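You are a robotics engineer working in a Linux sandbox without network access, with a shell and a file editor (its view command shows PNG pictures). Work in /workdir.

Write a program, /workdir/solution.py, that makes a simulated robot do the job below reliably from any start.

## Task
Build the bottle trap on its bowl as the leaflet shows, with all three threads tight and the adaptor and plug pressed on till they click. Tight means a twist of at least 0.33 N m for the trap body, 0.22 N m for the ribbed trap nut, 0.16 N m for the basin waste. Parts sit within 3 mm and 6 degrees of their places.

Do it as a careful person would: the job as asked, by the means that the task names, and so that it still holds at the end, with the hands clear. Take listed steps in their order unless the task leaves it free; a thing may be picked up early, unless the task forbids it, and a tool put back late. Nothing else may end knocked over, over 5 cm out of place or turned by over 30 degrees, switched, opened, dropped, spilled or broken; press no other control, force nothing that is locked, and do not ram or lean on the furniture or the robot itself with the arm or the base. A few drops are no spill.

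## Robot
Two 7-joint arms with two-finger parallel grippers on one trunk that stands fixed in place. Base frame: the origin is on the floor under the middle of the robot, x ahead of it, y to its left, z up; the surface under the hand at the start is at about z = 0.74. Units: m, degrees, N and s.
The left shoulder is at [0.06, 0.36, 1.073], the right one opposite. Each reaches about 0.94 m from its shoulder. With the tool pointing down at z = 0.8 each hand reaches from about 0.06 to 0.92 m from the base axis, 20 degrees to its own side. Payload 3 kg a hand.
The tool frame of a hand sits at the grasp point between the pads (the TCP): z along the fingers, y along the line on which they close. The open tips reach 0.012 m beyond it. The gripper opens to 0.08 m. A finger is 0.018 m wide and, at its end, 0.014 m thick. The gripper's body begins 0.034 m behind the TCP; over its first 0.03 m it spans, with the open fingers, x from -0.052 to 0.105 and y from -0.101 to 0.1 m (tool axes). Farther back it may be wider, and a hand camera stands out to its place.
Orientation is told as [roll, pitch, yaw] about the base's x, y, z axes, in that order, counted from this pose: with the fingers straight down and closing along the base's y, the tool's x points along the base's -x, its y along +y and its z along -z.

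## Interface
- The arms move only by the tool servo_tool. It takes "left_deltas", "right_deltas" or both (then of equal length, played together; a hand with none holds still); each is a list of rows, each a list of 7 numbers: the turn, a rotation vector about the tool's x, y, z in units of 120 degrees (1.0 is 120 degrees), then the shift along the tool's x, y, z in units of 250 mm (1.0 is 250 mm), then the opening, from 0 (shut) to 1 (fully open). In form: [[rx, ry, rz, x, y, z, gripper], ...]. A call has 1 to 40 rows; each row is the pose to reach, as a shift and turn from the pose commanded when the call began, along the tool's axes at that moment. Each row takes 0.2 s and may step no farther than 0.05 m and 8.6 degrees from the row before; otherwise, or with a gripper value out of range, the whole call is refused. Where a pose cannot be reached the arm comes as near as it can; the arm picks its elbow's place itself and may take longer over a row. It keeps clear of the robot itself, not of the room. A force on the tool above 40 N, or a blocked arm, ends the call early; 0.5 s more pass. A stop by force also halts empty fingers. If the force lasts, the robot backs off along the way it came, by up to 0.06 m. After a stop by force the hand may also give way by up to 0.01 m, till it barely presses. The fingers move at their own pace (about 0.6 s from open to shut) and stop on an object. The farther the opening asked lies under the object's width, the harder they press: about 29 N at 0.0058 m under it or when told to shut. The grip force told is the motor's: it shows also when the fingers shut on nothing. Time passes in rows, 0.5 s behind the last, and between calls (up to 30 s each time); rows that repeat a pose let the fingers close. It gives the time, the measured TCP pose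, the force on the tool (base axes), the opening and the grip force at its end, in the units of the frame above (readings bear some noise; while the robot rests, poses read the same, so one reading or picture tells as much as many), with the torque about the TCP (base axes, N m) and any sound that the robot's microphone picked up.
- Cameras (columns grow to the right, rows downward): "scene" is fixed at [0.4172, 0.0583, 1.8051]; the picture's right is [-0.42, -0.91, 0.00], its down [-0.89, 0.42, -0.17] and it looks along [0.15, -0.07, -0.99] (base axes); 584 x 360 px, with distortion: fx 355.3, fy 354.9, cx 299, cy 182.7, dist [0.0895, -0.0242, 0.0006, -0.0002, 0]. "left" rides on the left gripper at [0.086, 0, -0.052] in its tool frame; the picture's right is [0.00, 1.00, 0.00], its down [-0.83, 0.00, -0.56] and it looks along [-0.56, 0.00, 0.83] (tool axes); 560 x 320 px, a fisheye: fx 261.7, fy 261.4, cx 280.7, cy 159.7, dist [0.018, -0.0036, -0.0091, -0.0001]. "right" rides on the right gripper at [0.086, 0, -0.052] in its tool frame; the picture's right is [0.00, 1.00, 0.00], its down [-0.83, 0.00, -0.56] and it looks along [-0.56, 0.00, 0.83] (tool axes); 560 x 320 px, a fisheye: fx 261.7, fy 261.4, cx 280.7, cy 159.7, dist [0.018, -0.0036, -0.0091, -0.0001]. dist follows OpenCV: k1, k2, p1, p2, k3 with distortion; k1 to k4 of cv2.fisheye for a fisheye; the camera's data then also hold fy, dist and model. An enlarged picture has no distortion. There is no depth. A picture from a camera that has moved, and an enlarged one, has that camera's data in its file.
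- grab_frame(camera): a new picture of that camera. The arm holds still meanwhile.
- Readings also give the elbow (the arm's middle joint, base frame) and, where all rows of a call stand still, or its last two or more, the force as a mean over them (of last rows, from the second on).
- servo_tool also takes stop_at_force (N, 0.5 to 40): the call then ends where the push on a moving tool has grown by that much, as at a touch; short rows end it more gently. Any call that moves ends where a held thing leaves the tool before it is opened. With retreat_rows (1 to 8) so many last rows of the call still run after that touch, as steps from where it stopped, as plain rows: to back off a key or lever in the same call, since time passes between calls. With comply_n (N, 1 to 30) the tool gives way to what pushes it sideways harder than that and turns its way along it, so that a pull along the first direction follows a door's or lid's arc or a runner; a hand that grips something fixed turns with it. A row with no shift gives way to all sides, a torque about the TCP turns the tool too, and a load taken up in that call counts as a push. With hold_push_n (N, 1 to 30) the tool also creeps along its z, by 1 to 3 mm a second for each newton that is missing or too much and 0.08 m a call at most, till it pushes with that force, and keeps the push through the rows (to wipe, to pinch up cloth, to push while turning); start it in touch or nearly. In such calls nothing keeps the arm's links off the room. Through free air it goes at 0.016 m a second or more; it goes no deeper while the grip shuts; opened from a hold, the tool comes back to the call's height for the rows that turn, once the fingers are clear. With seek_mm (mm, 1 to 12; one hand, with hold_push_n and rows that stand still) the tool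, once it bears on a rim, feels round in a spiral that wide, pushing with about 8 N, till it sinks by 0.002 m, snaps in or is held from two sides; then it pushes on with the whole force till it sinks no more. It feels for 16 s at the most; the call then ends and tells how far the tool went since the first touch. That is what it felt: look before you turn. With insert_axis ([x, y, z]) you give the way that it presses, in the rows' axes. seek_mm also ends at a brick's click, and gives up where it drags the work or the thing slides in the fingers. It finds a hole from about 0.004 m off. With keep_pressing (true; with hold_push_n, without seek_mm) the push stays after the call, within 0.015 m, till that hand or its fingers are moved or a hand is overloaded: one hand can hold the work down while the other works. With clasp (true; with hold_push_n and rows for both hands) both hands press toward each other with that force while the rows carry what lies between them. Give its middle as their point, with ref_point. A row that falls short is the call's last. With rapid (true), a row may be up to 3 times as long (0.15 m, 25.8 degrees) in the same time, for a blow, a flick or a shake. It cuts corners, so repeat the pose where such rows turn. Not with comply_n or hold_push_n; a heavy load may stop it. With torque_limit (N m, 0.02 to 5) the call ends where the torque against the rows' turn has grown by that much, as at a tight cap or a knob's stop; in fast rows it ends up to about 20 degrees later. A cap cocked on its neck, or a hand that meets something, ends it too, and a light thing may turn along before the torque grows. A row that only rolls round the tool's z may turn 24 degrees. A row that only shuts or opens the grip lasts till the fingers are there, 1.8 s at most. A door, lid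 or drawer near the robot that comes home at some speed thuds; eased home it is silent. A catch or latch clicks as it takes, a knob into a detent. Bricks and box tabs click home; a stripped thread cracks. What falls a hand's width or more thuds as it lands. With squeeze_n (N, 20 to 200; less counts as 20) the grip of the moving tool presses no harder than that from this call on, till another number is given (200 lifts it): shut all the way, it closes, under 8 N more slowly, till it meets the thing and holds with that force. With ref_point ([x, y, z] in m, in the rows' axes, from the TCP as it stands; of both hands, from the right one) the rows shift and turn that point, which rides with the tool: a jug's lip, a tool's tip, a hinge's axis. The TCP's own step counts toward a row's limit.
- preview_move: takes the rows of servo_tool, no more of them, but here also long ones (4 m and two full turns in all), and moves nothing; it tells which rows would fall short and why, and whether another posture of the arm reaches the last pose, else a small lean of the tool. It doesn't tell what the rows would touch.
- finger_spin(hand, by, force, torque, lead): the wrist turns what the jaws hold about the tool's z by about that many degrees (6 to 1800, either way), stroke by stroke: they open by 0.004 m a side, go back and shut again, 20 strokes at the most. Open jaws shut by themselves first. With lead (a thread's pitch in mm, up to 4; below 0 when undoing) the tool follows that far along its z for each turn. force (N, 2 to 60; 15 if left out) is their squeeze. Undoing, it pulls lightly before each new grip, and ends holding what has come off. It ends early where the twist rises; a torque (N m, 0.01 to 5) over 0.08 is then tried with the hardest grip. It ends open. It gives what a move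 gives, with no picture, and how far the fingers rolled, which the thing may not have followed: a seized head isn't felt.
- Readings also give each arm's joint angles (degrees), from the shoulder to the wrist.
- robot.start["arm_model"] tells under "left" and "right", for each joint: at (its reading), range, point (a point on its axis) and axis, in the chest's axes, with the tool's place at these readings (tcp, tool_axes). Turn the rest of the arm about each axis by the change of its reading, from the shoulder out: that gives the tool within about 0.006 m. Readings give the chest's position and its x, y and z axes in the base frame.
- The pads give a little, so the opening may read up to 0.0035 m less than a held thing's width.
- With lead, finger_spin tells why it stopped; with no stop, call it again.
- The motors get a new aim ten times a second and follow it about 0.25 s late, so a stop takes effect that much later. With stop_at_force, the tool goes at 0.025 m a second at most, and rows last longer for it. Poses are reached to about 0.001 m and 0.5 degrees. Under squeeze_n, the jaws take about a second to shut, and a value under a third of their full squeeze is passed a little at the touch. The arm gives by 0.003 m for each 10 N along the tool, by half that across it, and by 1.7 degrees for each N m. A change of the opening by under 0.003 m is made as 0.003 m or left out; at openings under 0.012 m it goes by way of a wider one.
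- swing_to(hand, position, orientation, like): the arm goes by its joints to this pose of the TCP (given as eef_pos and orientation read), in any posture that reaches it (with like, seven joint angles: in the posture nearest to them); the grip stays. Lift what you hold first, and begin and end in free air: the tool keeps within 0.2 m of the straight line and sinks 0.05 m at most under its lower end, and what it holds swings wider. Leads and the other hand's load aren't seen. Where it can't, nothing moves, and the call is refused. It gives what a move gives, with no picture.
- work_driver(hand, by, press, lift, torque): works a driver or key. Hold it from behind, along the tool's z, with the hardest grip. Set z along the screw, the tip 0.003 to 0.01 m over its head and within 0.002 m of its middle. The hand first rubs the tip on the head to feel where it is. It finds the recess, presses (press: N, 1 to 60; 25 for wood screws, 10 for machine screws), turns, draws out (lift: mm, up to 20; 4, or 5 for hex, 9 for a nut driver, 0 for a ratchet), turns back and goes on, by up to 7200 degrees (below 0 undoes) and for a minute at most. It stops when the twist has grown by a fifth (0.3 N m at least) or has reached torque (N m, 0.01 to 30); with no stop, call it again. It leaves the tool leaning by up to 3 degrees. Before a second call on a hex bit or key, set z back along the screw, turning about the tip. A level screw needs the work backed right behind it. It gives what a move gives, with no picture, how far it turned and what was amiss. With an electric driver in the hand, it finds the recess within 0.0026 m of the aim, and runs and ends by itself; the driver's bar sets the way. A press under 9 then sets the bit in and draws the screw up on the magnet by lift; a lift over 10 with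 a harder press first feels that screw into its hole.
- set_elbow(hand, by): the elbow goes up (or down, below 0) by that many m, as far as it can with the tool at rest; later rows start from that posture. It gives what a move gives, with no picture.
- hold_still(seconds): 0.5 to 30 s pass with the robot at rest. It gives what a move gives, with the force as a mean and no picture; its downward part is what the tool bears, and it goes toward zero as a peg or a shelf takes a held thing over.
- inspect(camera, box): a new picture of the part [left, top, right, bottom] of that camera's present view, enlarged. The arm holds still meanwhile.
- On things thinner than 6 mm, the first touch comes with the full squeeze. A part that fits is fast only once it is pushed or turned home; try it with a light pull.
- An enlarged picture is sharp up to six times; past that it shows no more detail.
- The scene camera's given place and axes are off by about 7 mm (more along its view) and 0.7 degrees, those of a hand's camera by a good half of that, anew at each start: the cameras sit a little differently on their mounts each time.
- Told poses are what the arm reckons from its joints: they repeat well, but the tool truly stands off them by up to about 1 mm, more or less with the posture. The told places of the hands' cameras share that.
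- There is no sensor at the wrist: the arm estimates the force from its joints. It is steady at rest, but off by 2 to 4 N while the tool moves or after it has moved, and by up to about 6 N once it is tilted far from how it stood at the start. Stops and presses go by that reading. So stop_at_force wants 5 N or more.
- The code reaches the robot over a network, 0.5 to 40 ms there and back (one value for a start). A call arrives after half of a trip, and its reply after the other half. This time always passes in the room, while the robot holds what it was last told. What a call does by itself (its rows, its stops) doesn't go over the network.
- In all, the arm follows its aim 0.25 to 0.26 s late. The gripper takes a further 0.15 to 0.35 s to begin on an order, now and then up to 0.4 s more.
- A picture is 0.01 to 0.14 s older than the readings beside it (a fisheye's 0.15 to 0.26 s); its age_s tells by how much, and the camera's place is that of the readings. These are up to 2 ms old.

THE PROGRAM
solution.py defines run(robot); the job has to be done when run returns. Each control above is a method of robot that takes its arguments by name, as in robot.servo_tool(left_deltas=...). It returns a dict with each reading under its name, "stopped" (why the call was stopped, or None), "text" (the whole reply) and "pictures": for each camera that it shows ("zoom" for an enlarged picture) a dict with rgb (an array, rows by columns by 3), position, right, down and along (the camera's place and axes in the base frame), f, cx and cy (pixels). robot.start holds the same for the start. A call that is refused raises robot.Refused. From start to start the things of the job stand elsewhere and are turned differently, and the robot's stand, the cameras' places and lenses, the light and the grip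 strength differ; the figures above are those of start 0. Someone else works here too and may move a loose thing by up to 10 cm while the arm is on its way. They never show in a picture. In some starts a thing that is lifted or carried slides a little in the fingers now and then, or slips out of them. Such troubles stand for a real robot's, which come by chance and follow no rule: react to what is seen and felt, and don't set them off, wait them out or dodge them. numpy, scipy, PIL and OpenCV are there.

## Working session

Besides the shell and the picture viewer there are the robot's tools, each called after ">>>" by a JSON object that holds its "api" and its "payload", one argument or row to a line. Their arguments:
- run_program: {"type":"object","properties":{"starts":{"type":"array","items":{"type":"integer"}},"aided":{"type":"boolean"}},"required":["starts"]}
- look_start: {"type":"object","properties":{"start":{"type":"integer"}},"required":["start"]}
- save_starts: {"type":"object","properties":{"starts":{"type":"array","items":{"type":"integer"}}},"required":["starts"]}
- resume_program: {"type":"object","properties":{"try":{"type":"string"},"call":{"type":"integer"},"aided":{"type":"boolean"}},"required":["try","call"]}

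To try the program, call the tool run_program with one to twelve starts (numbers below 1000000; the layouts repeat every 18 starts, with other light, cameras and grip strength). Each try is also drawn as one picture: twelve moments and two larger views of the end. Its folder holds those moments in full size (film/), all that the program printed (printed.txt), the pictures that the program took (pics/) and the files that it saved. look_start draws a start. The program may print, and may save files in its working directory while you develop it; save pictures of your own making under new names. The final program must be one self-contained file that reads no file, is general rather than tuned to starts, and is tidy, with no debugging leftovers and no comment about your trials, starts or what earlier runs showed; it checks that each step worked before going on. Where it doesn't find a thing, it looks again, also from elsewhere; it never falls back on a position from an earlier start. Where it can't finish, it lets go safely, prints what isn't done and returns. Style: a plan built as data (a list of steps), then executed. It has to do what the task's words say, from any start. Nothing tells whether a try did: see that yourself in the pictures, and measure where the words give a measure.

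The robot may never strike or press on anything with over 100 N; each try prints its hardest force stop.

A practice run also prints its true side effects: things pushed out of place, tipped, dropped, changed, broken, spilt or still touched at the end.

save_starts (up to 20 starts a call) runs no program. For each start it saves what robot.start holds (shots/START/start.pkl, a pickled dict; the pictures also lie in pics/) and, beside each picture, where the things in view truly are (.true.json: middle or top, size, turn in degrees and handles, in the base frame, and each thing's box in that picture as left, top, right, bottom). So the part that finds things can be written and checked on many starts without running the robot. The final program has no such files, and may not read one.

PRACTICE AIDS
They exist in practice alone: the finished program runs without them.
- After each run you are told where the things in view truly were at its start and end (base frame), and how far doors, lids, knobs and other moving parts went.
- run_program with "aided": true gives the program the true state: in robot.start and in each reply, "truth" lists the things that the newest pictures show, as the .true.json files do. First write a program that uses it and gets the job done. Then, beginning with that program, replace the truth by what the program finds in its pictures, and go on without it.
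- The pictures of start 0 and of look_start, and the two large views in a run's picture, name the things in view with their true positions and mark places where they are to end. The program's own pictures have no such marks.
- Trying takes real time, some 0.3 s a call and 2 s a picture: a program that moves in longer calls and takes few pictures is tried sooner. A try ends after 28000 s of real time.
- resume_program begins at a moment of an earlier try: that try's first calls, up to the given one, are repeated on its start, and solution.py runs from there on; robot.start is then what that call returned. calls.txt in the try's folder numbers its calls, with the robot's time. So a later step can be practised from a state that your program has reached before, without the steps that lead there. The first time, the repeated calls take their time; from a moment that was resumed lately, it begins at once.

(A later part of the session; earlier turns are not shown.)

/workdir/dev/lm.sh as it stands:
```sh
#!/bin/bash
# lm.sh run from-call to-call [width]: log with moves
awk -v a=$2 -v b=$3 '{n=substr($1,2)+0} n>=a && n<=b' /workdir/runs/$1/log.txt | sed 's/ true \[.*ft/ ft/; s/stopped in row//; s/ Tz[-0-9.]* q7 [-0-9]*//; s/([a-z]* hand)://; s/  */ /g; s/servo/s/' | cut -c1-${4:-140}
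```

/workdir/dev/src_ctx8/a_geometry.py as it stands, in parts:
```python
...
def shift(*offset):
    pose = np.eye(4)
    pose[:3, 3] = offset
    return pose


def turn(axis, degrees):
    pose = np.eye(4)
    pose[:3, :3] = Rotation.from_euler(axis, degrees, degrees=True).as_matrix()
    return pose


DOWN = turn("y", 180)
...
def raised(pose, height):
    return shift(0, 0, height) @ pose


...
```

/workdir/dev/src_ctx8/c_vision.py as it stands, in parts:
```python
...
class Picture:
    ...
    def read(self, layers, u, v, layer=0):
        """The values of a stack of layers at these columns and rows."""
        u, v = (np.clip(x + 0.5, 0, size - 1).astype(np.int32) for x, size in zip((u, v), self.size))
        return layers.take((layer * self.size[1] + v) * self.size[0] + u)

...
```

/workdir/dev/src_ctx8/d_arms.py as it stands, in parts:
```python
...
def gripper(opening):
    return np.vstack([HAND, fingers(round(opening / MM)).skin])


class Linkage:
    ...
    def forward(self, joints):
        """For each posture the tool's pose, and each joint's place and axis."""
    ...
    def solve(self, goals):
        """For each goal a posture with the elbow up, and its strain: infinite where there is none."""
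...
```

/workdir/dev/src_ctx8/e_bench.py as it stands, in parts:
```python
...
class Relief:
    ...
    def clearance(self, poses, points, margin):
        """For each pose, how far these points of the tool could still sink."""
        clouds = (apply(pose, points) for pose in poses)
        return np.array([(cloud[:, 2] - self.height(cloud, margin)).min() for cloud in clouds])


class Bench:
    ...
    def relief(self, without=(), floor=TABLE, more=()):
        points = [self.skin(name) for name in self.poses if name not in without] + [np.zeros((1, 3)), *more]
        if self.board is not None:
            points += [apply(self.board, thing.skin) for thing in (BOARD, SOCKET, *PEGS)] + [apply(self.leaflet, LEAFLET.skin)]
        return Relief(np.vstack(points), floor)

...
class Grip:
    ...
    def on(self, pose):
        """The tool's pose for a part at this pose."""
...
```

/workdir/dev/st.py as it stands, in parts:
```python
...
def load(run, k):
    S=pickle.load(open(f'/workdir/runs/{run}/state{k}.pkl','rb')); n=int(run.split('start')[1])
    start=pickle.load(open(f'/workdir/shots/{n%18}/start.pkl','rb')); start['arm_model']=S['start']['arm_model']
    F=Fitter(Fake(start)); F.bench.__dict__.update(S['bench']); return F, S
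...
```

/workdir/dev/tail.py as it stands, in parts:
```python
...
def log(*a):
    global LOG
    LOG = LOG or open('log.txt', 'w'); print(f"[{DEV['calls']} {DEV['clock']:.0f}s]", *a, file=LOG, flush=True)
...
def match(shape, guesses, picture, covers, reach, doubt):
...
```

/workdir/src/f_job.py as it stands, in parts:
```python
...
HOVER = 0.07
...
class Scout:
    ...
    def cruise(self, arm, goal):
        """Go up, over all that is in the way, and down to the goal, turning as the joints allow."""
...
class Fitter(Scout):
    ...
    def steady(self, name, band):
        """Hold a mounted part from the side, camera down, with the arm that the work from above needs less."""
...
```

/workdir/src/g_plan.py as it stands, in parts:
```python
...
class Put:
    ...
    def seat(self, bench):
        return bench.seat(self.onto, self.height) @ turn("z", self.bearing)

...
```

```bash
cd /workdir && dev/lm.sh 042_start230 165 330 170 | cut -c1-160 | grep -v "^\[[0-9]* [0-9]*s\] \. . s[2-4] .*g0 " | head -150
```

```text
[166 511s] ov007_adaptor share 0.76 moved [-0.6 0.6 0.7] err [-0.5 -0. -0.3] tilt 1/0 ft [0.89, 0.926]
[168 517s] . l s19 [582.8 -99.3 922.9] [-0.2 0.3 30.1] w65.3 g0 F[-0.7 -1.1 0.4] 
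[169 519s] . l s3 [582.8 -99.3 923. ] [-0.2 0.3 30.1] w47.9 g35 F[-0.7 -1.1 0.5] 
[170 521s] . l s4 [582.6 -99.2 952.9] [-0.2 0.3 30.1] w47.9 g35 F[ 0.1 -1. -0.1] 
[171 524s] . l s12 [448.4 64.8 825.3] [ 0.1 0.4 30. ] w47.9 g35 F[-0.2 -0.1 0.1] 
[172 524s] ov008_adaptor share 0.60 moved [ 0. -0.2 0.8] err [ 0.1 -0.1 0.7] tilt 1/0 ft [0.792, 0.828]
[172 524s] ov009_adaptor share 0.57 moved [ 0.4 -0. 0.4] err [0.3 0.1 0.3] tilt 0/0 ft [0.792, 0.828]
[173 526s] . l s4 [447.9 64.4 794.6] [-0.3 0.6 30. ] w47.9 g35 F[-0.7 -0.3 -0.5] 
[174 529s] . l s9 [448.2 65. 785.1] [-0.3 0.6 30.1] w47.9 g35 F[-0.1 0.2 0.4] 9 TOUCH
[177 537s] . l s24 [ 359.7 559.6 1150.2] [-0.1 0. 30. ] w63.9 g0 F[-0.9 -1.3 0.1] 
[178 543s] . l s27 [ 575.4 -103.4 975.6] [-0.1 -0.1 18.9] w63.9 g0 F[-0.2 0.4 0.7] 
[179 543s] ov010_pipe share 0.82 moved [-0.9 0.3 0. ] err [-0. 0.7 -0.4] tilt 1/180 ft [0.82, 0.908]
[179 543s] choose pipe ('right', 0, 0, [0.5, 0.87, 0.0])
[180 549s] . l s27 [ 359.8 560.1 1149.7] [ 0. -0.2 29.9] w63.9 g0 F[ 0.3 -0.3 -0.1] 
[181 554s] . r s22 [ 584.9 -100.7 965.4] [ 0. 0.1 -30.3] w64.1 g0 F[-1.2 -0.3 1.9] 
[183 556s] ov011_pipe share 0.83 moved [-0.1 0. -1.1] err [ 0.1 0.5 -1.5] tilt 0/180 ft [0.82, 0.908]
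[185 561s] . r s19 [583. -99.4 896.1] [ 0. 0. -29.8] w58.1 g0 F[-0.7 -0.4 0.9] 
[186 563s] . r s3 [583.2 -99.8 896.1] [ -0.2 -0.2 -29.9] w31.1 g35 F[-0.9 -1.5 0.9] 
[187 564s] . r s4 [582.9 -99.6 926. ] [ -0.2 -0.2 -29.9] w31.1 g35 F[-1.1 -2.3 0.3] 
[188 570s] . r s22 [ 545.3 9.5 1059.7] [87.4 75. 17.9] w31.1 g35 F[ 1.9 -1.5 -3. ] 
[189 570s] ov012_pipe share 0.77 moved [ 0.6 -1.5 0.4] err [ 0.3 -0.4 0. ] tilt 91/90 ft [1.039, 1.081]
[189 570s] ov013_pipe share 0.66 moved [ 0.3 -0.3 -0.7] err [ 0. 0.7 -0.5] tilt 90/90 ft [1.039, 1.081]
[190 576s] . l s24 [ 497.9 136.6 1058.9] [-90.7 -14.8 20.5] w63.9 g0 F[-1.4 -0.4 1.6] 
[192 577s] ov014_pipe share 0.84 moved [ 0.3 -0.5 -0.9] err [ 0.8 -0.9 -0.7] tilt 90/90 ft [1.038, 1.081]
[194 583s] . l s19 [ 523.2 70.9 1058.8] [-90.7 -14.8 20.5] w58.0 g0 F[-0.5 0.1 3.3] 
[195 585s] . l s3 [ 522.9 70.3 1059.3] [-90.7 -14.8 20.5] w31.3 g35 F[-1.1 0. 2.8] 
[197 588s] . r s6 [ 569.7 -56.5 1059.9] [87.2 75. 17.7] w51.2 g0 F[ 1. -0.7 -2.6] 
[197 588s] MISHAP the inlet pipe was upside down
[198 594s] . r s22 [ 358.3 -560. 1146.9] [ 0.3 0.2 -29.9] w51.2 g0 F[-0.8 -1.1 1. ] 
[199 599s] . l s25 [543.6 64.6 868.8] [-0.3 0. 0.3] w31.3 g35 F[ 0.4 -0.6 0.9] 
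[200 599s] ov015_pipe share 0.74 moved [-0. 0.2 0.8] err [-0. -0. 0.2] tilt 0/0 ft [0.792, 0.88]
[200 599s] ov016_pipe share 0.68 moved [0. 0.2 0.4] err [ 0. -0.1 -0.1] tilt 0/0 ft [0.792, 0.88]
[201 601s] . l s4 [543.6 64.9 838.4] [-0.5 -0.5 0.4] w31.3 g35 F[-0.1 0.7 0.1] 
[202 604s] . l s9 [543.9 64.5 828.7] [-0.5 -0.5 0.4] w31.1 g35 F[-0.8 -0.1 0.6] 9 TOUCH
[204 606s] === 6 put the inlet pipe onto the trap body (try 0) real 297s cpu 11s
[204 606s] choose pipe seat ('right', 0, 0, [0.5, 0.87, 0.0])
[205 613s] . l s24 [ 359.7 559.9 1149.4] [-0.1 0.2 29.8] w47.1 g0 F[-0.6 -0.3 0.1] 
[206 620s] . r s36 [545.1 65.3 899.7] [ 0. 0. -30.] w51.2 g0 F[-1. -0.6 1.2] 
[208 622s] ov017_pipe share 0.90 moved [ 0.5 -1.1 -1. ] err [-0.3 0. -1.4] tilt 0/0 ft [0.752, 0.84]
[210 627s] . r s19 [545.2 64. 829. ] [ 0. 0. -30.] w58.1 g0 F[-1.6 -1.3 1.8] 
[211 629s] . r s3 [545.2 64. 829.1] [ 0. 0. -30.] w30.4 g35 F[-1.6 -1.2 1.8] 
[212 630s] . r s4 [544.6 63.9 859. ] [ 0. 0. -30.] w30.4 g35 F[-0.6 -1. 0.4] 
[213 633s] . r s12 [ 583.8 -100.2 988.6] [ -0.2 0. -36.1] w30.4 g35 F[-1. -1.4 1. ] 
[214 633s] ov018_pipe share 0.72 moved [0.5 0. 0. ] err [-0.3 -0.1 -0.9] tilt 0/0 ft [0.911, 1.0]
[214 633s] ov019_pipe share 0.71 moved [0.3 0.1 0.1] err [-0.5 -0.1 -0.9] tilt 0/0 ft [0.911, 1.0]
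[214 633s] ov020_body share 0.51 moved [ 0. -0.4 -2.8] err [ 0.6 -0.4 -2.9] tilt 0/0 ft [0.796, 0.872]
[215 636s] . r s4 [ 583.8 -100.9 958.6] [ -0.2 -0.1 -36.1] w30.4 g35 F[-0.4 -0.6 1.9] 
[216 638s] . r s26 [ 584.4 -100.8 946.2] [ -0.2 0. -36.1] w30.4 g35 F[-1.1 0.1 -0.1] 7 TOUCH
[217 642s] . r s22 [ 584. -100.6 897. ] [ -0.2 0. -36.1] w30.4 g36 F[-1.4 -0.9 1.8] 22 TOUCH
[220 648s] . r s13 [576. -95.7 975.4] [ -0.2 -0.1 -33.6] w46.4 g0 F[-1.3 -0.5 0.6] 
[221 648s] ov021_pipe share 0.85 moved [-1.2 0.7 -0.7] err [ 0.1 -0.1 -1.1] tilt 1/0 ft [0.82, 0.908]
[221 648s] done: err [ 0.1 -0.1 -0.5] tilt 0/0 ft [0.82, 0.908]
[221 648s] === 7 make sure that the inlet pipe is the right way up (try 1) real 377s cpu 15s
[221 648s] choose adaptor seat ('right', 0, 0, [0.0, 1.0, 0.0])
[222 654s] . r s16 [448.2 64.8 854.2] [ 0.1 -0.1 -0.1] w46.4 g0 F[-0.9 -1.2 1.8] 
[224 655s] ov022_adaptor share 0.74 moved [-0. 0.1 -0. ] err [-0.3 0.2 -0.5] tilt 1/0 ft [0.752, 0.788]
[226 660s] . r s19 [448.1 65.1 784. ] [ 0.1 -0.1 0. ] w64.4 g0 F[-1.6 -1.1 1.6] 
[227 662s] . r s3 [448.1 65.2 783.7] [ 0.1 -0.1 0. ] w48.5 g35 F[-1.6 -1. 1.3] 
[228 664s] . r s4 [447.5 65.2 813.4] [ 0.1 -0.1 -0.1] w48.5 g35 F[-1. -0.6 -0.6] 
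[229 667s] . r s14 [ 583.5 -100.9 978.6] [ 0.2 -0.2 5.9] w48.5 g35 F[-1.1 -0.7 0.2] 
[230 667s] ov023_adaptor share 0.60 moved [ 0.1 0. -0.1] err [-0.6 0.1 -0.7] tilt 1/0 ft [0.947, 0.983]
[230 667s] ov024_adaptor share 0.62 moved [-0.2 0. 0. ] err [-0.8 0.1 -0.6] tilt 1/0 ft [0.947, 0.983]
[230 667s] ov025_pipe share 0.61 moved [-0.1 -0.2 -0. ] err [-0. -0.2 -0.5] tilt 0/0 ft [0.82, 0.908]
[231 669s] . r s4 [ 583.4 -100.4 949. ] [ 0.3 -0.6 6. ] w48.5 g35 F[-0.3 -1.4 1.2] 
[232 672s] . r s11 [583.6 -99.8 932. ] [ 0.3 -0.6 6. ] w48.5 g34 F[-1.5 -2.4 1.8] 11 TOUCH
[235 678s] . r s14 [ 575.5 -95.2 1005.1] [ -0.2 -0.1 -33.6] w64.4 g0 F[-0.9 -0.3 -0.3] 
[236 678s] ov026_adaptor share 0.76 moved [ 0.9 0.1 -1.1] err [ 0.5 -0. -0.6] tilt 1/1 ft [0.9, 0.937]
[237 684s] . r s21 [ 358.8 -560.1 1149.4] [ -0.1 -0.1 -30.1] w64.4 g0 F[-0.8 -1.3 0.5] 
[238 692s] . l s38 [579.9 -29.2 880.8] [-179.8 -84.7 89.6] w47.1 g0 F[-1.1 -0.8 2.6] 
[240 694s] ov027_pipe share 0.91 moved [1. 0.1 0. ] err [-0.1 -0.3 -0.4] tilt 0/0 ft [0.82, 0.908]
[242 699s] . l s19 [584.5 -96. 885.3] [-177.9 -85.1 87.6] w58.1 g0 F[-1.1 -0.1 2.4] 
[243 701s] . l s3 [584.1 -96.2 885.6] [-177.6 -85.1 87.6] w30.8 g35 F[-1.5 0.1 2. ] 
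[243 701s] choose adaptor ('right', 0, 0, [-1.0, 0.0, 0.0])
[244 706s] . r s21 [ 583.6 -99.2 1003.3] [-1.3 0.1 89.9] w64.4 g0 F[-0.5 -1.1 1.1] 
[245 706s] ov028_adaptor share 0.75 moved [ 0.6 0.3 -0. ] err [ 0.4 -0.1 -1.6] tilt 1/0 ft [0.9, 0.937]
[247 712s] . r s19 [ 584.1 -100.3 932.1] [ 0.1 0.1 90.2] w64.4 g0 F[-1.5 -1.6 1.7] 
[248 714s] . r s3 [ 584.1 -100.4 932. ] [ 0.1 0.1 90.2] w48.3 g35 F[-1.3 -1.6 1.7] 
[249 715s] . r s4 [ 584. -100.4 961.7] [ 0.1 0.1 90.2] w48.3 g35 F[ 0. -1.2 0. ] 
[249 715s] MISHAP the adaptor can't be set down as it is held
[251 718s] . l s6 [583.8 -25.7 879.5] [176.7 -85.3 93.4] w50.8 g0 F[-1.7 -0.3 2.5] 
[252 728s] . l s40 [ 375.3 522.5 1134.2] [-5.8 -9.1 16.7] w50.8 g0 F[-0.8 -0.4 -0.3] 
[253 730s] . l s6 [ 360.2 560.4 1151.8] [ 0.1 -0.1 30.2] w50.8 g0 F[-0.7 0.8 0.8] 
[254 732s] . r s11 [446.8 -10.5 823.9] [ 0.1 -0.1 135.2] w48.3 g35 F[-0.8 -1. 0. ] 
[255 732s] ov029_adaptor share 0.61 moved [ 0.1 -0.4 -0. ] err [-0.3 -0.2 -0.7] tilt 1/1 ft [0.792, 0.829]
[255 732s] ov030_adaptor share 0.60 moved [-0. -0.2 -0.1] err [-0.2 -0.2 -0.8] tilt 0/1 ft [0.792, 0.829]
[256 734s] . r s3 [448.5 -10.6 794.8] [ 0.1 -0.1 135.2] w48.3 g35 F[-1.3 -0.8 0.2] 
[257 737s] . r s9 [449. -10.7 783.8] [ 0.1 0. 135.2] w47.9 g34 F[ 0.3 -0.9 1.6] 9 TOUCH
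[259 739s] === 7 make sure that the inlet pipe is the right way up (try 2) real 628s cpu 22s
[259 739s] choose adaptor seat ('left', 0, 0, [0.5, 0.87, 0.0])
[260 749s] . r s40 [ 371.1 -497.6 1112.6] [ -4.7 1.8 -13.4] w63.9 g0 F[-1.2 -1.3 0.9] 
[261 750s] . r s6 [ 361.6 -560.1 1150.7] [ -0.2 -0.2 -29.7] w63.9 g0 F[-1.1 -0.4 0.3] 
[262 756s] . l s25 [447.9 -10.2 853.9] [ -0.3 0.1 -30. ] w50.8 g0 F[-0.4 -0.9 0.3] 
[264 757s] ov031_adaptor share 0.70 moved [ 0.5 -0.4 0.2] err [-0.6 -0.2 -0.2] tilt 0/0 ft [0.752, 0.788]
[266 763s] . l s19 [448.5 -10.5 784.3] [ 0.1 -0.3 -29.9] w64.8 g0 F[-0.9 -0.8 0.6] 
[267 765s] . l s3 [448.3 -10.7 784.3] [ -0.2 -0.1 -30. ] w48.1 g35 F[-1.5 -0.6 0.8] 
[268 766s] . l s4 [447.8 -10.4 814.4] [ -0.2 -0.1 -30. ] w48.1 g35 F[-0.7 -0.7 0.3] 
[269 771s] . l s18 [ 582.3 -100.5 979.8] [ -0.4 -0.1 -89.7] w47.6 g33 F[-0.3 0.2 0.6] 
[270 771s] ov032_adaptor share 0.54 moved [-0.5 -0.8 -6.5] err [ 0.5 -0.3 -0.4] tilt 1/0 ft [0.941, 0.977]
[270 771s] ov033_adaptor share 0.14 moved [-0.1 0. -0.1] err [0.7 0.7 5.9] tilt 0/0 ft [0.941, 0.977]
[270 771s] ov034_pipe share 0.72 moved [0.1 0. 0. ] err [ 0. -0.2 -0.4] tilt 0/0 ft [0.82, 0.908]
[271 773s] . l s3 [581.8 -99.5 956.2] [ 0.5 -0.8 -89.7] w47.6 g34 F[ 0.2 -0.5 0.3] 
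[272 775s] . l s11 [582.7 -99.6 939.4] [ 0.5 -0.8 -89.7] w47.6 g34 F[-0.3 0.2 4.9] 
[275 781s] . l s14 [ 588.7 -93.5 1005.5] [ 0.1 -0.1 -131.3] w63.6 g0 F[-0.8 -0.2 0.1] 
[276 781s] ov035_adaptor share 0.67 moved [ 0.3 -0. 0.5] err [0.1 0.1 0. ] tilt 1/1 ft [0.9, 0.938]
[277 791s] . l s36 [564.5 -28.1 916.6] [177. -84.7 108.3] w63.6 g0 F[ 0.7 -0.9 5.2] the left wrist leant on something, up to 66 N | stops so far: 1, the hardest
[277 791s] MISHAP the left arm was stopped: 36 the force on the tool passed its limit at 40 N (the readings are from after the stop); the commanded pose is now 
[277 791s] === 7 make sure that the inlet pipe is the right way up (try 3) real 723s cpu 26s
[278 800s] . l s40 [ 404.7 437.3 1102.3] [18.6 2.3 5. ] w63.6 g0 F[-0.8 -0.3 1.1] the left wrist leant on something, up to 10 N | stops so far: 1, the hardest a
[279 802s] . l s7 [ 362.9 560.2 1151.4] [ 0.1 0.1 30. ] w63.6 g0 F[-0.7 -0.9 1.1] stops so far: 1, the hardest at 40 N
[280 806s] . r s21 [ 574.6 -104. 1004.6] [-0.1 0.1 26.4] w63.9 g0 F[-1.3 -0.5 0.6] stops so far: 1, the hardest at 40 N
[281 806s] ov036_adaptor share 0.71 moved [-0.4 0.5 -0.5] err [-0.7 0.6 -0.9] tilt 1/1 ft [0.9, 0.938]
[282 812s] . r s21 [ 360. -560. 1149.8] [ 0. 0. -30.] w63.9 g0 F[-0.2 -1.2 0. ] stops so far: 1, the hardest at 40 N
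[283 821s] . l s40 [ 542. 76.4 1078.2] [-109.5 -51.9 1.8] w63.6 g0 F[-1. 0.1 3.3] stops so far: 1, the hardest at 40 N
[284 824s] . l s15 [579.9 -27.2 878.3] [-178. -85. 87.8] w63.6 g0 F[-0.4 -1.2 2.6] stops so far: 1, the hardest at 40 N
[286 826s] ov037_pipe share 0.93 moved [ 1. -1.2 -6.3] err [ 0.7 -0.8 -6.8] tilt 1/0 ft [0.82, 0.908]
[288 831s] . l s19 [584.2 -96.4 878.5] [177.9 -84.1 91.8] w57.6 g0 F[ 0.7 -0.5 3.1] stops so far: 1, the hardest at 40 N
[289 833s] . l s3 [584.1 -96.4 878.6] [177.5 -84.1 92.3] w38.6 g35 F[ 0.6 -0.5 3.2] stops so far: 1, the hardest at 40 N
[290 834s] MISHAP the fingers missed the inlet pipe
[292 838s] . l s6 [584.1 -26.8 871.7] [177.3 -84.1 92.5] w77.5 g0 F[-0.4 -0.2 3.2] stops so far: 1, the hardest at 40 N
[292 838s] === 7 make sure that the inlet pipe is the right way up (try 4) real 783s cpu 28s
[293 846s] . l s40 [ 377.3 514.2 1129.1] [-2.6 3.2 15.9] w77.5 g0 F[-0.2 -0.1 0.7] stops so far: 1, the hardest at 40 N
[294 848s] . l s6 [ 359.6 559.4 1150.7] [ 0.2 -0.2 29.8] w77.5 g0 F[ 0.2 -0.1 -0.2] stops so far: 1, the hardest at 40 N
[295 853s] . r s21 [ 574.4 -104.3 1004.5] [-0.1 0.1 26.3] w63.9 g0 F[-1.4 -1.9 -0.1] stops so far: 1, the hardest at 40 N
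[296 853s] ov038_adaptor share 0.74 moved [ 0.1 0.3 -0.4] err [-0.2 0.3 -0.9] tilt 1/1 ft [0.9, 0.938]
[297 858s] . r s21 [ 359.7 -560. 1149.7] [ 0. -0.1 -30. ] w63.9 g0 F[-1.1 -0.7 0.2] stops so far: 1, the hardest at 40 N
[298 867s] . l s40 [ 524.3 89.8 1083. ] [-110. -46.9 10.6] w77.5 g0 F[-0.9 0.1 3.3] stops so far: 1, the hardest at 40 N
[299 872s] . l s17 [567.3 -28. 917.9] [-179.7 -84.3 105. ] w77.5 g0 F[-0.9 0. 2.9] the left wrist leant on something, up to 39 N | stops so far: 2, the hardest 
[299 872s] MISHAP the left arm was stopped: 17 the arm was blocked; the commanded pose is now the measured one
[299 872s] === 7 make sure that the inlet pipe is the right way up (try 5) real 820s cpu 29s
[300 880s] . l s40 [ 405.7 431. 1099.8] [18.8 1.5 3.3] w77.5 g0 F[-1.2 -0.4 0.3] the left wrist leant on something, up to 14 N | stops so far: 2, the hardest at
[301 882s] . l s7 [ 360.4 559.4 1150.4] [ 0. -0.1 29.8] w77.5 g0 F[-0.6 0.3 1.5] stops so far: 2, the hardest at 40 N
[302 887s] . r s21 [ 577.8 -108.1 1003.6] [-0.2 0.1 56.3] w63.9 g0 F[-0.2 -1.3 1.2] stops so far: 2, the hardest at 40 N
[303 887s] ov039_adaptor share 0.75 moved [-0. -0. 0.2] err [-0.2 0. -0.3] tilt 1/1 ft [0.9, 0.938]
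[304 893s] . r s21 [ 361.3 -561. 1149.8] [ 0.1 0.1 -29.8] w63.9 g0 F[-1. -0.3 0.6] stops so far: 2, the hardest at 40 N
[305 901s] . l s40 [ 517.6 100.8 1088.3] [-110.1 -42.7 6.1] w77.5 g0 F[ 0.2 -0.7 2. ] stops so far: 2, the hardest at 40 N
[306 906s] . l s18 [564.2 -29.4 916.8] [179.1 -84.7 105.9] w77.5 g0 F[ 0.5 -0.2 6.4] the left wrist leant on something, up to 60 N | stops so far: 3, the hardes
[306 906s] MISHAP the left arm was stopped: 18 the force on the tool passed its limit at 40 N (the readings are from after the stop); the commanded pose is now 
[306 906s] END real 860s cpu 30s
```

View /workdir/runs/042_start230/film.png

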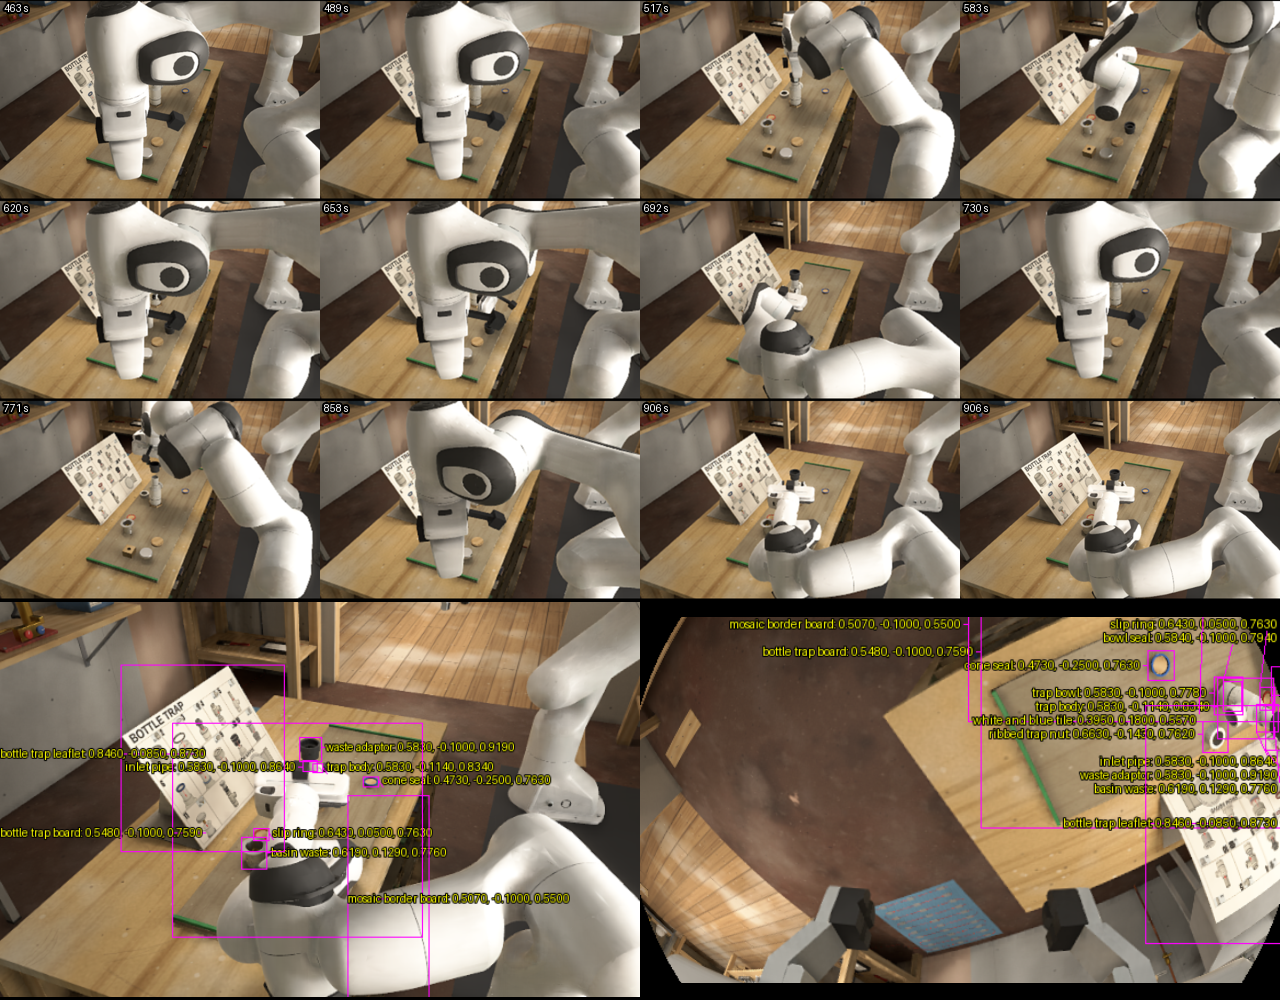

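```bash
cd /workdir && cat dev/st.py; grep -E "^\[(238|242|277|284|299|306) " runs/042_start230/log.txt | grep '  \. ' | cut -c1-175; grep -l "leant" runs/*/log.txt; grep -h "leant" runs/03*/log.txt | cut -c1-220 | head
```

```text
exec(open('/workdir/dev/replay.py').read())
class Fake:
    def __init__(s, start): s.start = start
def load(run, k):
    S=pickle.load(open(f'/workdir/runs/{run}/state{k}.pkl','rb')); n=int(run.split('start')[1])
    start=pickle.load(open(f'/workdir/shots/{n%18}/start.pkl','rb')); start['arm_model']=S['start']['arm_model']
    F=Fitter(Fake(start)); F.bench.__dict__.update(S['bench']); return F, S
def plot(B, out, extra=()):
    R=B.relief().heights; im=cv2.applyColorMap(np.uint8(np.clip((R-.73)/.2,0,1)*255),cv2.COLORMAP_TURBO)
    for pts in extra:
        i,j=B.relief().cells(pts); im[i,j]=255
    im=cv2.resize(im[50:450,150:750][::-1,::-1],None,fx=2,fy=2,interpolation=cv2.INTER_NEAREST)
    for n in B.poses:
        x,y,_=B.middle(n); cv2.putText(im,n,(int((0.6-y)*1000),int((1.0-x)*1000)),0,.5,(255,255,255),1)
    cv2.imwrite(out,im)
[238 692s]   . l servo38 [579.9 -29.2 880.8] [-179.8  -84.7   89.6] w47.1 g0 F[-1.1 -0.8  2.6] Tz0.39 q7 -145 
[242 699s]   . l servo19 [584.5 -96.  885.3] [-177.9  -85.1   87.6] w58.1 g0 F[-1.1 -0.1  2.4] Tz0.41 q7 -147 
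[277 791s]   . l servo36 [564.5 -28.1 916.6] [177.  -84.7 108.3] w63.6 g0 F[ 0.7 -0.9  5.2] Tz0.46 q7 -6 the left wrist leant on something, up to 66 N | stops so far: 1, the h
[284 824s]   . l servo15 [579.9 -27.2 878.3] [-178.   -85.    87.8] w63.6 g0 F[-0.4 -1.2  2.6] Tz0.37 q7 -148 stops so far: 1, the hardest at 40 N
[299 872s]   . l servo17 [567.3 -28.  917.9] [-179.7  -84.3  105. ] w77.5 g0 F[-0.9  0.   2.9] Tz0.36 q7 -6 the left wrist leant on something, up to 39 N | stops so far: 2, th
[306 906s]   . l servo18 [564.2 -29.4 916.8] [179.1 -84.7 105.9] w77.5 g0 F[ 0.5 -0.2  6.4] Tz0.41 q7 -6 the left wrist leant on something, up to 60 N | stops so far: 3, the h
runs/042_start230/log.txt
```

```bash
cd /workdir && cat > dev/r15.py <<'E'
exec(open('/workdir/dev/st.py').read())
F,S=load('042_start230',7)
arm=F.arms[0]
np.set_printoptions(precision=0,suppress=True,linewidth=200)
print(np.degrees(arm.linkage.low),np.degrees(arm.linkage.high))
print(arm.linkage.points*1e3)
for pos,o in (([579.9,-29.2,880.8],[-179.8,-84.7,89.6]),([564.5,-28.1,916.6],[177,-84.7,108.3]),([564.5,-28.1,880],[177,-84.7,108.3]),([564.5,-28.1,899],[180,-85,105])):
    g=shift(*np.array(pos)/1e3)@turn('xyz',o)@DOWN
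    q,s=arm.linkage.solve([g]); P=arm.linkage.forward(q)[1][0]
    print(np.degrees(q[0]),s.round(2).tolist(),P[3:]*1e3)
E
python3 dev/r15.py
```

```text
[-164.  -99. -164.    6. -164.  -33. -209.] [164.  99. 164. 174. 164. 179. 119.]
[[  60.  360. 1073.]
 [  60.  360. 1073.]
 [ -20.  381. 1378.]
 [  53.  349. 1399.]
 [ 405.  204. 1300.]
 [ 405.  204. 1300.]
 [ 486.  171. 1193.]]
[  20.   42.    0.  112.  110.   86. -156.] [0.58] [[ 317.  267. 1251.]
 [ 545.  184.  942.]
 [ 545.  184.  942.]
 [ 580.   70.  872.]]
[  24.   31.    0.  125.  129.   80. -162.] [0.91] [[ 274.  265. 1301.]
 [ 482.  171.  981.]
 [ 482.  171.  981.]
 [ 538.   68.  907.]]
[  23.   37.    1.  123.  128.   82. -165.] [0.91] [[ 295.  260. 1277.]
 [ 486.  172.  946.]
 [ 486.  172.  946.]
 [ 538.   68.  871.]]
[  24.   34.    0.  124.  128.   81. -163.] [0.89] [[ 283.  261. 1290.]
 [ 484.  171.  965.]
 [ 484.  171.  965.]
 [ 539.   68.  890.]]
```

```bash
cd /workdir && grep -E "^\[(253|275|276|279|283|294|298|301|305|278|300) " runs/042_start230/log.txt | grep '  \. ' | cut -c1-135; cat > dev/r15.py <<'E'
exec(open('/workdir/dev/st.py').read())
F,S=load('042_start230',7)
arm=F.arms[0]
np.set_printoptions(precision=0,suppress=True,linewidth=200)
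for pos,o in (([579.9,-29.2,880.8],[-179.8,-84.7,89.6]),([564.5,-28.1,880],[180,-85,105])):
    g=shift(*np.array(pos)/1e3)@turn('xyz',o)@DOWN
    arm.aim=arm.pose=arm.home; arm.joints=arm.linkage.solve([arm.home])[0][0]
    rows=[]
    arm.glide=lambda r: rows.extend(r) or True
    F.cruise(arm,g)
    q,s=arm.linkage.solve(rows)
    for k,(r,a,b) in enumerate(zip(rows,q,s)):
        if k%3==0: print(k,r[:3,3]*1e3,Rotation.from_matrix((r@DOWN)[:3,:3]).as_euler('xyz',degrees=True),np.degrees(a),round(b,2))
E
python3 dev/r15.py
```

```text
[253 730s]   . l servo6 [ 360.2  560.4 1151.8] [ 0.1 -0.1 30.2] w50.8 g0 F[-0.7  0.8  0.8] Tz0.01 q7 -6 
[275 781s]   . l servo14 [ 588.7  -93.5 1005.5] [   0.1   -0.1 -131.3] w63.6 g0 F[-0.8 -0.2  0.1] Tz0.02 q7 -72 
[278 800s]   . l servo40 [ 404.7  437.3 1102.3] [18.6  2.3  5. ] w63.6 g0 F[-0.8 -0.3  1.1] Tz-0.14 q7 34 the left wrist leant on somet
[279 802s]   . l servo7 [ 362.9  560.2 1151.4] [ 0.1  0.1 30. ] w63.6 g0 F[-0.7 -0.9  1.1] Tz-0.04 q7 37 stops so far: 1, the hardest a
[283 821s]   . l servo40 [ 542.    76.4 1078.2] [-109.5  -51.9    1.8] w63.6 g0 F[-1.   0.1  3.3] Tz0.34 q7 -76 stops so far: 1, the ha
[294 848s]   . l servo6 [ 359.6  559.4 1150.7] [ 0.2 -0.2 29.8] w77.5 g0 F[ 0.2 -0.1 -0.2] Tz0.06 q7 36 stops so far: 1, the hardest at
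[298 867s]   . l servo40 [ 524.3   89.8 1083. ] [-110.   -46.9   10.6] w77.5 g0 F[-0.9  0.1  3.3] Tz0.38 q7 -80 stops so far: 1, the ha
[300 880s]   . l servo40 [ 405.7  431.  1099.8] [18.8  1.5  3.3] w77.5 g0 F[-1.2 -0.4  0.3] Tz-0.05 q7 34 the left wrist leant on somet
[301 882s]   . l servo7 [ 360.4  559.4 1150.4] [ 0.  -0.1 29.8] w77.5 g0 F[-0.6  0.3  1.5] Tz-0.06 q7 37 stops so far: 2, the hardest a
[305 901s]   . l servo40 [ 517.6  100.8 1088.3] [-110.1  -42.7    6.1] w77.5 g0 F[ 0.2 -0.7  2. ] Tz0.35 q7 -72 stops so far: 2, the ha
0 [ 360.  560. 1150.] [ 0. -0. 30.] [-33. -36.  -0. 141.  -0.  75.  -4.] 0.01
3 [ 372.  527. 1135.] [-6.  2. 20.] [-31. -35.  -0. 142.   6.  76. -12.] 0.04
6 [ 384.  495. 1120.] [-13.   3.  10.] [-29. -33.   0. 143.  12.  77. -21.] 0.07
9 [ 397.  462. 1105.] [-20.   1.   1.] [-26. -31.  -0. 143.  18.  78. -30.] 0.1
12 [ 409.  429. 1090.] [-27.  -2.  -7.] [-23. -28.  -0. 144.  24.  78. -39.] 0.13
15 [ 421.  396. 1075.] [-33.  -6. -14.] [-20. -25.  -0. 144.  30.  78. -48.] 0.16
18 [ 441.  342. 1050.] [-41. -15. -24.] [-15. -18.  -0. 144.  40.  78. -63.] 0.21
21 [ 466.  276. 1020.] [-50. -29. -32.] [ -9.  -8.  -0. 142.  53.  78. -82.] 0.28
24 [490. 211. 990.] [-56. -44. -34.] [  -3.    3.    0.  138.   66.   79. -101.] 0.34
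27 [515. 145. 961.] [-63. -58. -32.] [   3.   15.    0.  133.   78.   82. -118.] 0.41
30 [539.  80. 936.] [-74. -72. -22.] [   9.   25.    0.  126.   90.   84. -133.] 0.47
33 [564.  14. 943.] [-106.  -83.   12.] [  16.   30.    0.  120.  102.   85. -144.] 0.53
36 [580. -29. 908.] [-180.  -85.   90.] [  20.   38.    0.  114.  110.   86. -154.] 0.58
0 [ 360.  560. 1150.] [ 0. -0. 30.] [-33. -36.  -0. 141.  -0.  75.  -4.] 0.01
3 [ 371.  530. 1136.] [-7.  2. 20.] [-31. -35.  -0. 142.   6.  76. -13.] 0.04
6 [ 381.  499. 1122.] [-14.   2.  11.] [-30. -34.   0. 143.  13.  78. -22.] 0.07
9 [ 392.  469. 1108.] [-21.   0.   3.] [-28. -32.  -0. 144.  19.  78. -31.] 0.1
12 [ 402.  438. 1094.] [-28.  -3.  -5.] [-26. -29.  -0. 144.  25.  79. -40.] 0.14
15 [ 423.  377. 1066.] [-39. -12. -17.] [-21. -23.  -0. 146.  38.  79. -57.] 0.2
18 [ 445.  317. 1038.] [-49. -25. -24.] [-15. -15.  -0. 146.  50.  79. -75.] 0.26
21 [ 466.  256. 1010.] [-57. -39. -27.] [ -9.  -6.  -0. 145.  64.  79. -94.] 0.33
24 [487. 195. 982.] [-65. -53. -23.] [  -3.    4.    0.  142.   77.   80. -112.] 0.4
27 [508. 134. 954.] [-74. -65. -14.] [   4.   14.    0.  138.   91.   82. -128.] 0.48
30 [529.  73. 940.] [-90. -75.   4.] [  11.   21.    0.  134.  104.   83. -142.] 0.55
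33 [550.  12. 944.] [-123.  -83.   43.] [  19.   25.    0.  130.  119.   82. -152.] 0.62
36 [564. -28. 907.] [180. -85. 105.] [  24.   32.    0.  125.  128.   81. -162.] 0.89
```

```bash
cd /workdir && cat > dev/r16.py <<'E'
exec(open('/workdir/dev/st.py').read())
import re,glob
F,S=load('042_start230',7)
np.set_printoptions(precision=0,suppress=True,linewidth=200)
for f in sorted(glob.glob('runs/03[5-9]*/log.txt')):
    L=open(f).read().split('\n'); on=False; prev={}
    homes=[]
    for l in L:
        m=re.match(r'\[(\d+) (\d+)s\]\s+\. (\w) (\w+) \[([^\]]*)\] \[([^\]]*)\] w([\d.]+) g(\d+).* q7 (-?\d+)',l)
        if '===' in l: on='basin waste tight' in l
        if not m: continue
        p=np.array(m[5].split(),float); o=np.array(m[6].split(),float)
        if abs(p[0]-360)<4 and abs(p[2]-1150)<5: homes.append(int(m[9]))
        if on and o[1]<-80:
            arm=F.arms[m[3]=='r']; q,s=arm.linkage.solve([shift(*p/1e3)@turn('xyz',o)@DOWN]); z=(turn('xyz',o)@DOWN)[:3,2]
            print(f[5:-8],m[3],m[4],p,'head',round(np.degrees(np.arctan2(z[1],z[0]))),'plan',np.degrees(q[0]),'q7',m[9],'from',prev.get(m[3]),'homes',min(homes),max(homes)); on=False
        if o[1]>-80 and abs(o[0])<10: prev[m[3]]=(p.tolist(),o[2])
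E
python3 dev/r16.py
```

```text
035_start198 l servo40 [683.  74. 892.] head -90 plan [   7.   49.    0.   96.   99.   90. -146.] q7 -135 from ([675.2, -5.1, 1035.0], np.float64(30.2)) homes -4 15
035_start199 l servo37 [634.  24. 891.] head -90 plan [  13.   45.    0.  105.  104.   88. -151.] q7 -152 from ([360.3, 560.6, 1149.7], np.float64(30.1)) homes -7 20
035_start204 l servo40 [582.  72. 925.] head -93 plan [   9.   34.    0.  118.   97.   91. -148.] q7 -130 from ([573.7, -3.7, 1034.9], np.float64(25.6)) homes -23 38
035_start205 l swing0 [ 733.   73. 1048.] head -90 plan [   7.   39.    0.   91.   99.   88. -130.] q7 -130 from ([725.4, -5.2, 1035.4], np.float64(31.6)) homes -16 11
035_start207 l servo40 [583.  22. 924.] head -93 plan [  14.   36.    0.  115.  101.   88. -147.] q7 -118 from ([575.9, -53.2, 1034.5], np.float64(21.6)) homes -3 24
035_start208 l servo40 [633. -27. 890.] head -90 plan [  18.   46.    0.  102.  108.   85. -150.] q7 -150 from ([624.8, -104.0, 1035.2], np.float64(21.3)) homes 2 22
035_start209 l swing0 [ 684.  -26. 1038.] head -90 plan [  17.   35.    0.   97.  106.   81. -135.] q7 -136 from ([676.6, -94.9, 1034.7], np.float64(-36.3)) homes 0 15
035_start211 l servo40 [532. -29. 926.] head -93 plan [  21.   32.    0.  122.  108.   85. -151.] q7 -153 from ([524.2, -103.0, 1035.1], np.float64(16.0)) homes -27 27
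036_start200 l servo40 [582.  21. 924.] head -93 plan [  14.   35.    0.  116.  102.   88. -147.] q7 -119 from ([574.0, -54.1, 1036.1], np.float64(21.8)) homes -2 25
036_start201 l servo39 [534.  73. 893.] head -90 plan [   9.   33.    0.  127.  100.   92. -160.] q7 -134 from ([524.2, 1.1, 1034.3], np.float64(-7.2)) homes -10 35
036_start202 l servo33 [532.  22. 893.] head -90 plan [  16.   34.    0.  125.  106.   89. -160.] q7 -158 from ([360.6, 560.2, 1148.4], np.float64(30.0)) homes -10 28
036_start203 l servo40 [683.  23. 892.] head -90 plan [  12.   51.    0.   94.  103.   87. -145.] q7 -141 from ([675.0, -54.7, 1034.9], np.float64(26.8)) homes -6 12
036_start204 l servo40 [583.  73. 921.] head -90 plan [   9.   34.    0.  119.  100.   91. -154.] q7 -147 from ([574.6, -4.9, 1035.5], np.float64(25.1)) homes -36 44
036_start206 l servo31 [715. -78. 894.] head -75 plan [  23.   53.    1.   88.  124.   71. -149.] q7 -145 from ([359.9, 560.0, 1150.6], np.float64(30.0)) homes -7 10
036_start210 l servo40 [685.  73. 892.] head -90 plan [   7.   50.    0.   96.   99.   90. -146.] q7 -130 from ([676.2, -4.7, 1034.9], np.float64(30.1)) homes -4 17
036_start212 l servo40 [580. -26. 924.] head -93 plan [  19.   37.    0.  113.  106.   86. -147.] q7 -120 from ([572.4, -100.7, 1034.8], np.float64(18.6)) homes -4 48
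036_start213 l servo40 [683.  72. 892.] head -90 plan [   7.   49.    0.   96.   99.   90. -146.] q7 -135 from ([675.5, -5.2, 1034.7], np.float64(29.7)) homes -3 17
036_start214 l servo28 [717.  21. 892.] head -75 plan [  15.   49.    0.   97.  118.   78. -150.] q7 -153 from ([724.9, -38.5, 1033.8], np.float64(179.6)) homes -2 11
036_start215 l servo40 [533. 122. 925.] head -93 plan [   3.   28.    0.  128.   92.   94. -152.] q7 -146 from ([524.8, 45.4, 1034.4], np.float64(27.2)) homes -6 20
039_start228 l servo40 [682.  73. 893.] head -90 plan [   7.   49.    0.   97.   99.   90. -146.] q7 -134 from ([675.1, -5.9, 1035.4], np.float64(30.0)) homes -3 17
039_start229 l servo40 [532. -31. 932.] head -96 plan [  21.   32.    0.  120.  105.   86. -144.] q7 -118 from ([523.9, -103.6, 1035.4], np.float64(16.0)) homes -2 27
039_start231 l servo40 [684.  74. 892.] head -90 plan [   7.   49.    0.   96.   99.   90. -146.] q7 -142 from ([676.8, -3.9, 1034.9], np.float64(30.0)) homes -4 16
039_start232 l servo28 [716.  21. 892.] head -75 plan [  15.   49.    0.   97.  118.   78. -150.] q7 -152 from ([723.0, -38.2, 1034.8], np.float64(179.5)) homes -3 11
039_start233 l servo40 [534. 121. 925.] head -93 plan [   3.   28.    0.  128.   92.   93. -152.] q7 -142 from ([526.1, 45.9, 1034.8], np.float64(26.8)) homes -7 21
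039_start237 l servo40 [532.  70. 933.] head -96 plan [   9.   28.    0.  126.   94.   91. -145.] q7 -110 from ([524.2, -3.8, 1035.0], np.float64(22.9)) homes -18 27
039_start238 l servo33 [532.  24. 893.] head -90 plan [  15.   34.    0.  125.  106.   89. -160.] q7 -156 from ([361.5, 560.4, 1150.3], np.float64(29.7)) homes -7 29
039_start241 l swing0 [ 733.   72. 1046.] head -90 plan [   7.   39.    0.   91.   99.   88. -130.] q7 -130 from ([725.4, -7.7, 1034.2], np.float64(31.7)) homes -8 10
039_start242 l servo32 [711. -80. 893.] head -75 plan [  23.   53.    1.   89.  124.   71. -149.] q7 -143 from ([359.8, 560.3, 1149.7], np.float64(29.7)) homes -6 9
```

```bash
cd /workdir && cat > dev/r17.py <<'E'
exec(open('/workdir/dev/st.py').read())
import glob,os
np.set_printoptions(precision=0,suppress=True,linewidth=200)
seen=set()
for f in sorted(glob.glob('runs/03[69]*/state14.pkl')):
  run=f.split('/')[1]; n=int(run.split('start')[1])%18
  if n in seen: continue
  seen.add(n)
  for k,name,band in ((14,'adaptor',(21,9)),(7,'pipe',(16,66))):
    F,S=load(run,k); B=F.bench
    if k==7:
        if 'adaptor' not in B.poses: continue
        B.poses['adaptor']=B.seat('pipe',148)
    for a in F.arms: a.pose=a.aim=a.home; a.joints=a.linkage.solve([a.home])[0][0]
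    def ci(arm,name,pose,grip):
        start=raised(grip.on(pose)@shift(0,0,-HOVER),0.15)
        q,s=arm.linkage.solve([start,grip.on(pose)])
        P=arm.linkage.forward(np.linspace(arm.joints,q[0],30))[0]
        R=B.relief()
        print(n,name,arm.side,'head',round(np.degrees(np.arctan2(start[1,2],start[0,2]))),np.degrees(q[1]),s.round(1).tolist(),'clear 20/50mm',round(R.clearance(P,gripper(.08),.02).min()*1e3),round(R.clearance(P,gripper(.08),.05).min()*1e3),'minz',round(P[:,2,3].min()*1e3),'maxx',round(P[:,0,3].max()*1e3),round(start[0,3]*1e3))
    F.close_in=ci
    try: F.steady(name,band)
    except Mishap as m: print(n,name,m)
E
python3 dev/r17.py
```

```text
2 adaptor left head -90 [  22.   40.    0.  111.  112.   84. -154.] [0.6, 0.6] clear 20/50mm 170 68 minz 1043 maxx 583 583
2 pipe left head -90 [  22.   42.    0.  111.  112.   85. -155.] [0.6, 0.6] clear 20/50mm 128 86 minz 1030 maxx 582 582
3 adaptor left head -90 [  18.   34.    0.  124.  108.   88. -159.] [0.5, 0.6] clear 20/50mm 170 68 minz 1043 maxx 533 533
3 pipe left head -90 [  18.   36.    0.  123.  108.   88. -160.] [0.5, 0.6] clear 20/50mm 145 86 minz 1030 maxx 534 534
4 adaptor left head -90 [  24.   36.    0.  121.  114.   85. -158.] [0.6, 0.6] clear 20/50mm 170 68 minz 1043 maxx 533 533
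4 pipe left head -90 [  23.   38.    0.  120.  114.   86. -159.] [0.6, 0.6] clear 20/50mm 127 86 minz 1030 maxx 534 534
5 adaptor left head -90 [  19.   52.    0.   89.  108.   82. -144.] [0.5, 0.6] clear 20/50mm 170 68 minz 1043 maxx 684 684
5 pipe left head -90 [  19.   54.    0.   89.  108.   83. -144.] [0.5, 0.6] clear 20/50mm 157 86 minz 1030 maxx 682 682
6 adaptor left head -90 [  16.   39.    0.  115.  107.   87. -155.] [0.5, 0.6] clear 20/50mm 170 68 minz 1043 maxx 583 583
6 pipe left head -90 [  16.   41.    0.  114.  107.   88. -156.] [0.5, 0.6] clear 20/50mm 157 86 minz 1030 maxx 584 584
8 adaptor left head -75 [  28.   60.    1.   74.  126.   64. -145.] [0.6, 1.4] clear 20/50mm 170 68 minz 1043 maxx 716 714
8 pipe left head -75 [  28.   62.    1.   72.  126.   64. -145.] [0.6, 1.6] clear 20/50mm 157 86 minz 1030 maxx 716 715
12 adaptor left head -90 [  14.   50.    0.   93.  104.   86. -145.] [0.5, 0.5] clear 20/50mm 170 68 minz 1043 maxx 684 684
12 pipe left head -90 [  14.   52.    0.   92.  104.   86. -145.] [0.5, 0.5] clear 20/50mm 157 86 minz 1030 maxx 684 684
14 adaptor left head -90 [  26.   43.    0.  107.  116.   81. -153.] [0.6, 0.6] clear 20/50mm 170 68 minz 1043 maxx 581 581
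14 pipe left head -90 [  26.   45.    0.  106.  116.   82. -154.] [0.6, 0.6] clear 20/50mm 130 86 minz 1030 maxx 582 582
15 adaptor left head -90 [  14.   50.    0.   93.  104.   86. -145.] [0.5, 0.5] clear 20/50mm 170 68 minz 1043 maxx 683 683
15 pipe left head -90 [  14.   52.    0.   92.  104.   86. -145.] [0.5, 0.5] clear 20/50mm 157 86 minz 1030 maxx 682 682
16 adaptor left head -75 [  20.   53.    0.   87.  122.   72. -147.] [0.6, 0.6] clear 20/50mm 170 68 minz 1043 maxx 716 716
16 pipe left head -75 [  20.   54.    0.   87.  122.   73. -148.] [0.6, 0.6] clear 20/50mm 157 86 minz 1030 maxx 714 714
17 adaptor left head -90 [  12.   33.    0.  127.  103.   91. -160.] [0.5, 0.5] clear 20/50mm 170 68 minz 1043 maxx 533 533
17 pipe left head -90 [  12.   35.    0.  126.  103.   91. -161.] [0.5, 0.5] clear 20/50mm 157 86 minz 1030 maxx 532 532
13 adaptor left head -90 [  29.   38.    0.  116.  118.   82. -157.] [0.6, 0.6] clear 20/50mm 155 68 minz 1043 maxx 535 532
13 pipe left head -90 [  29.   40.    0.  115.  118.   83. -158.] [0.6, 0.6] clear 20/50mm 142 90 minz 1030 maxx 535 533
7 adaptor left head -90 [  13.   58.    0.   80.  103.   85. -139.] [0.5, 0.7] clear 20/50mm 170 68 minz 1043 maxx 733 733
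7 pipe left head -75 [  16.   52.    0.   91.  118.   76. -148.] [0.6, 0.6] clear 20/50mm 157 86 minz 1030 maxx 714 714
```

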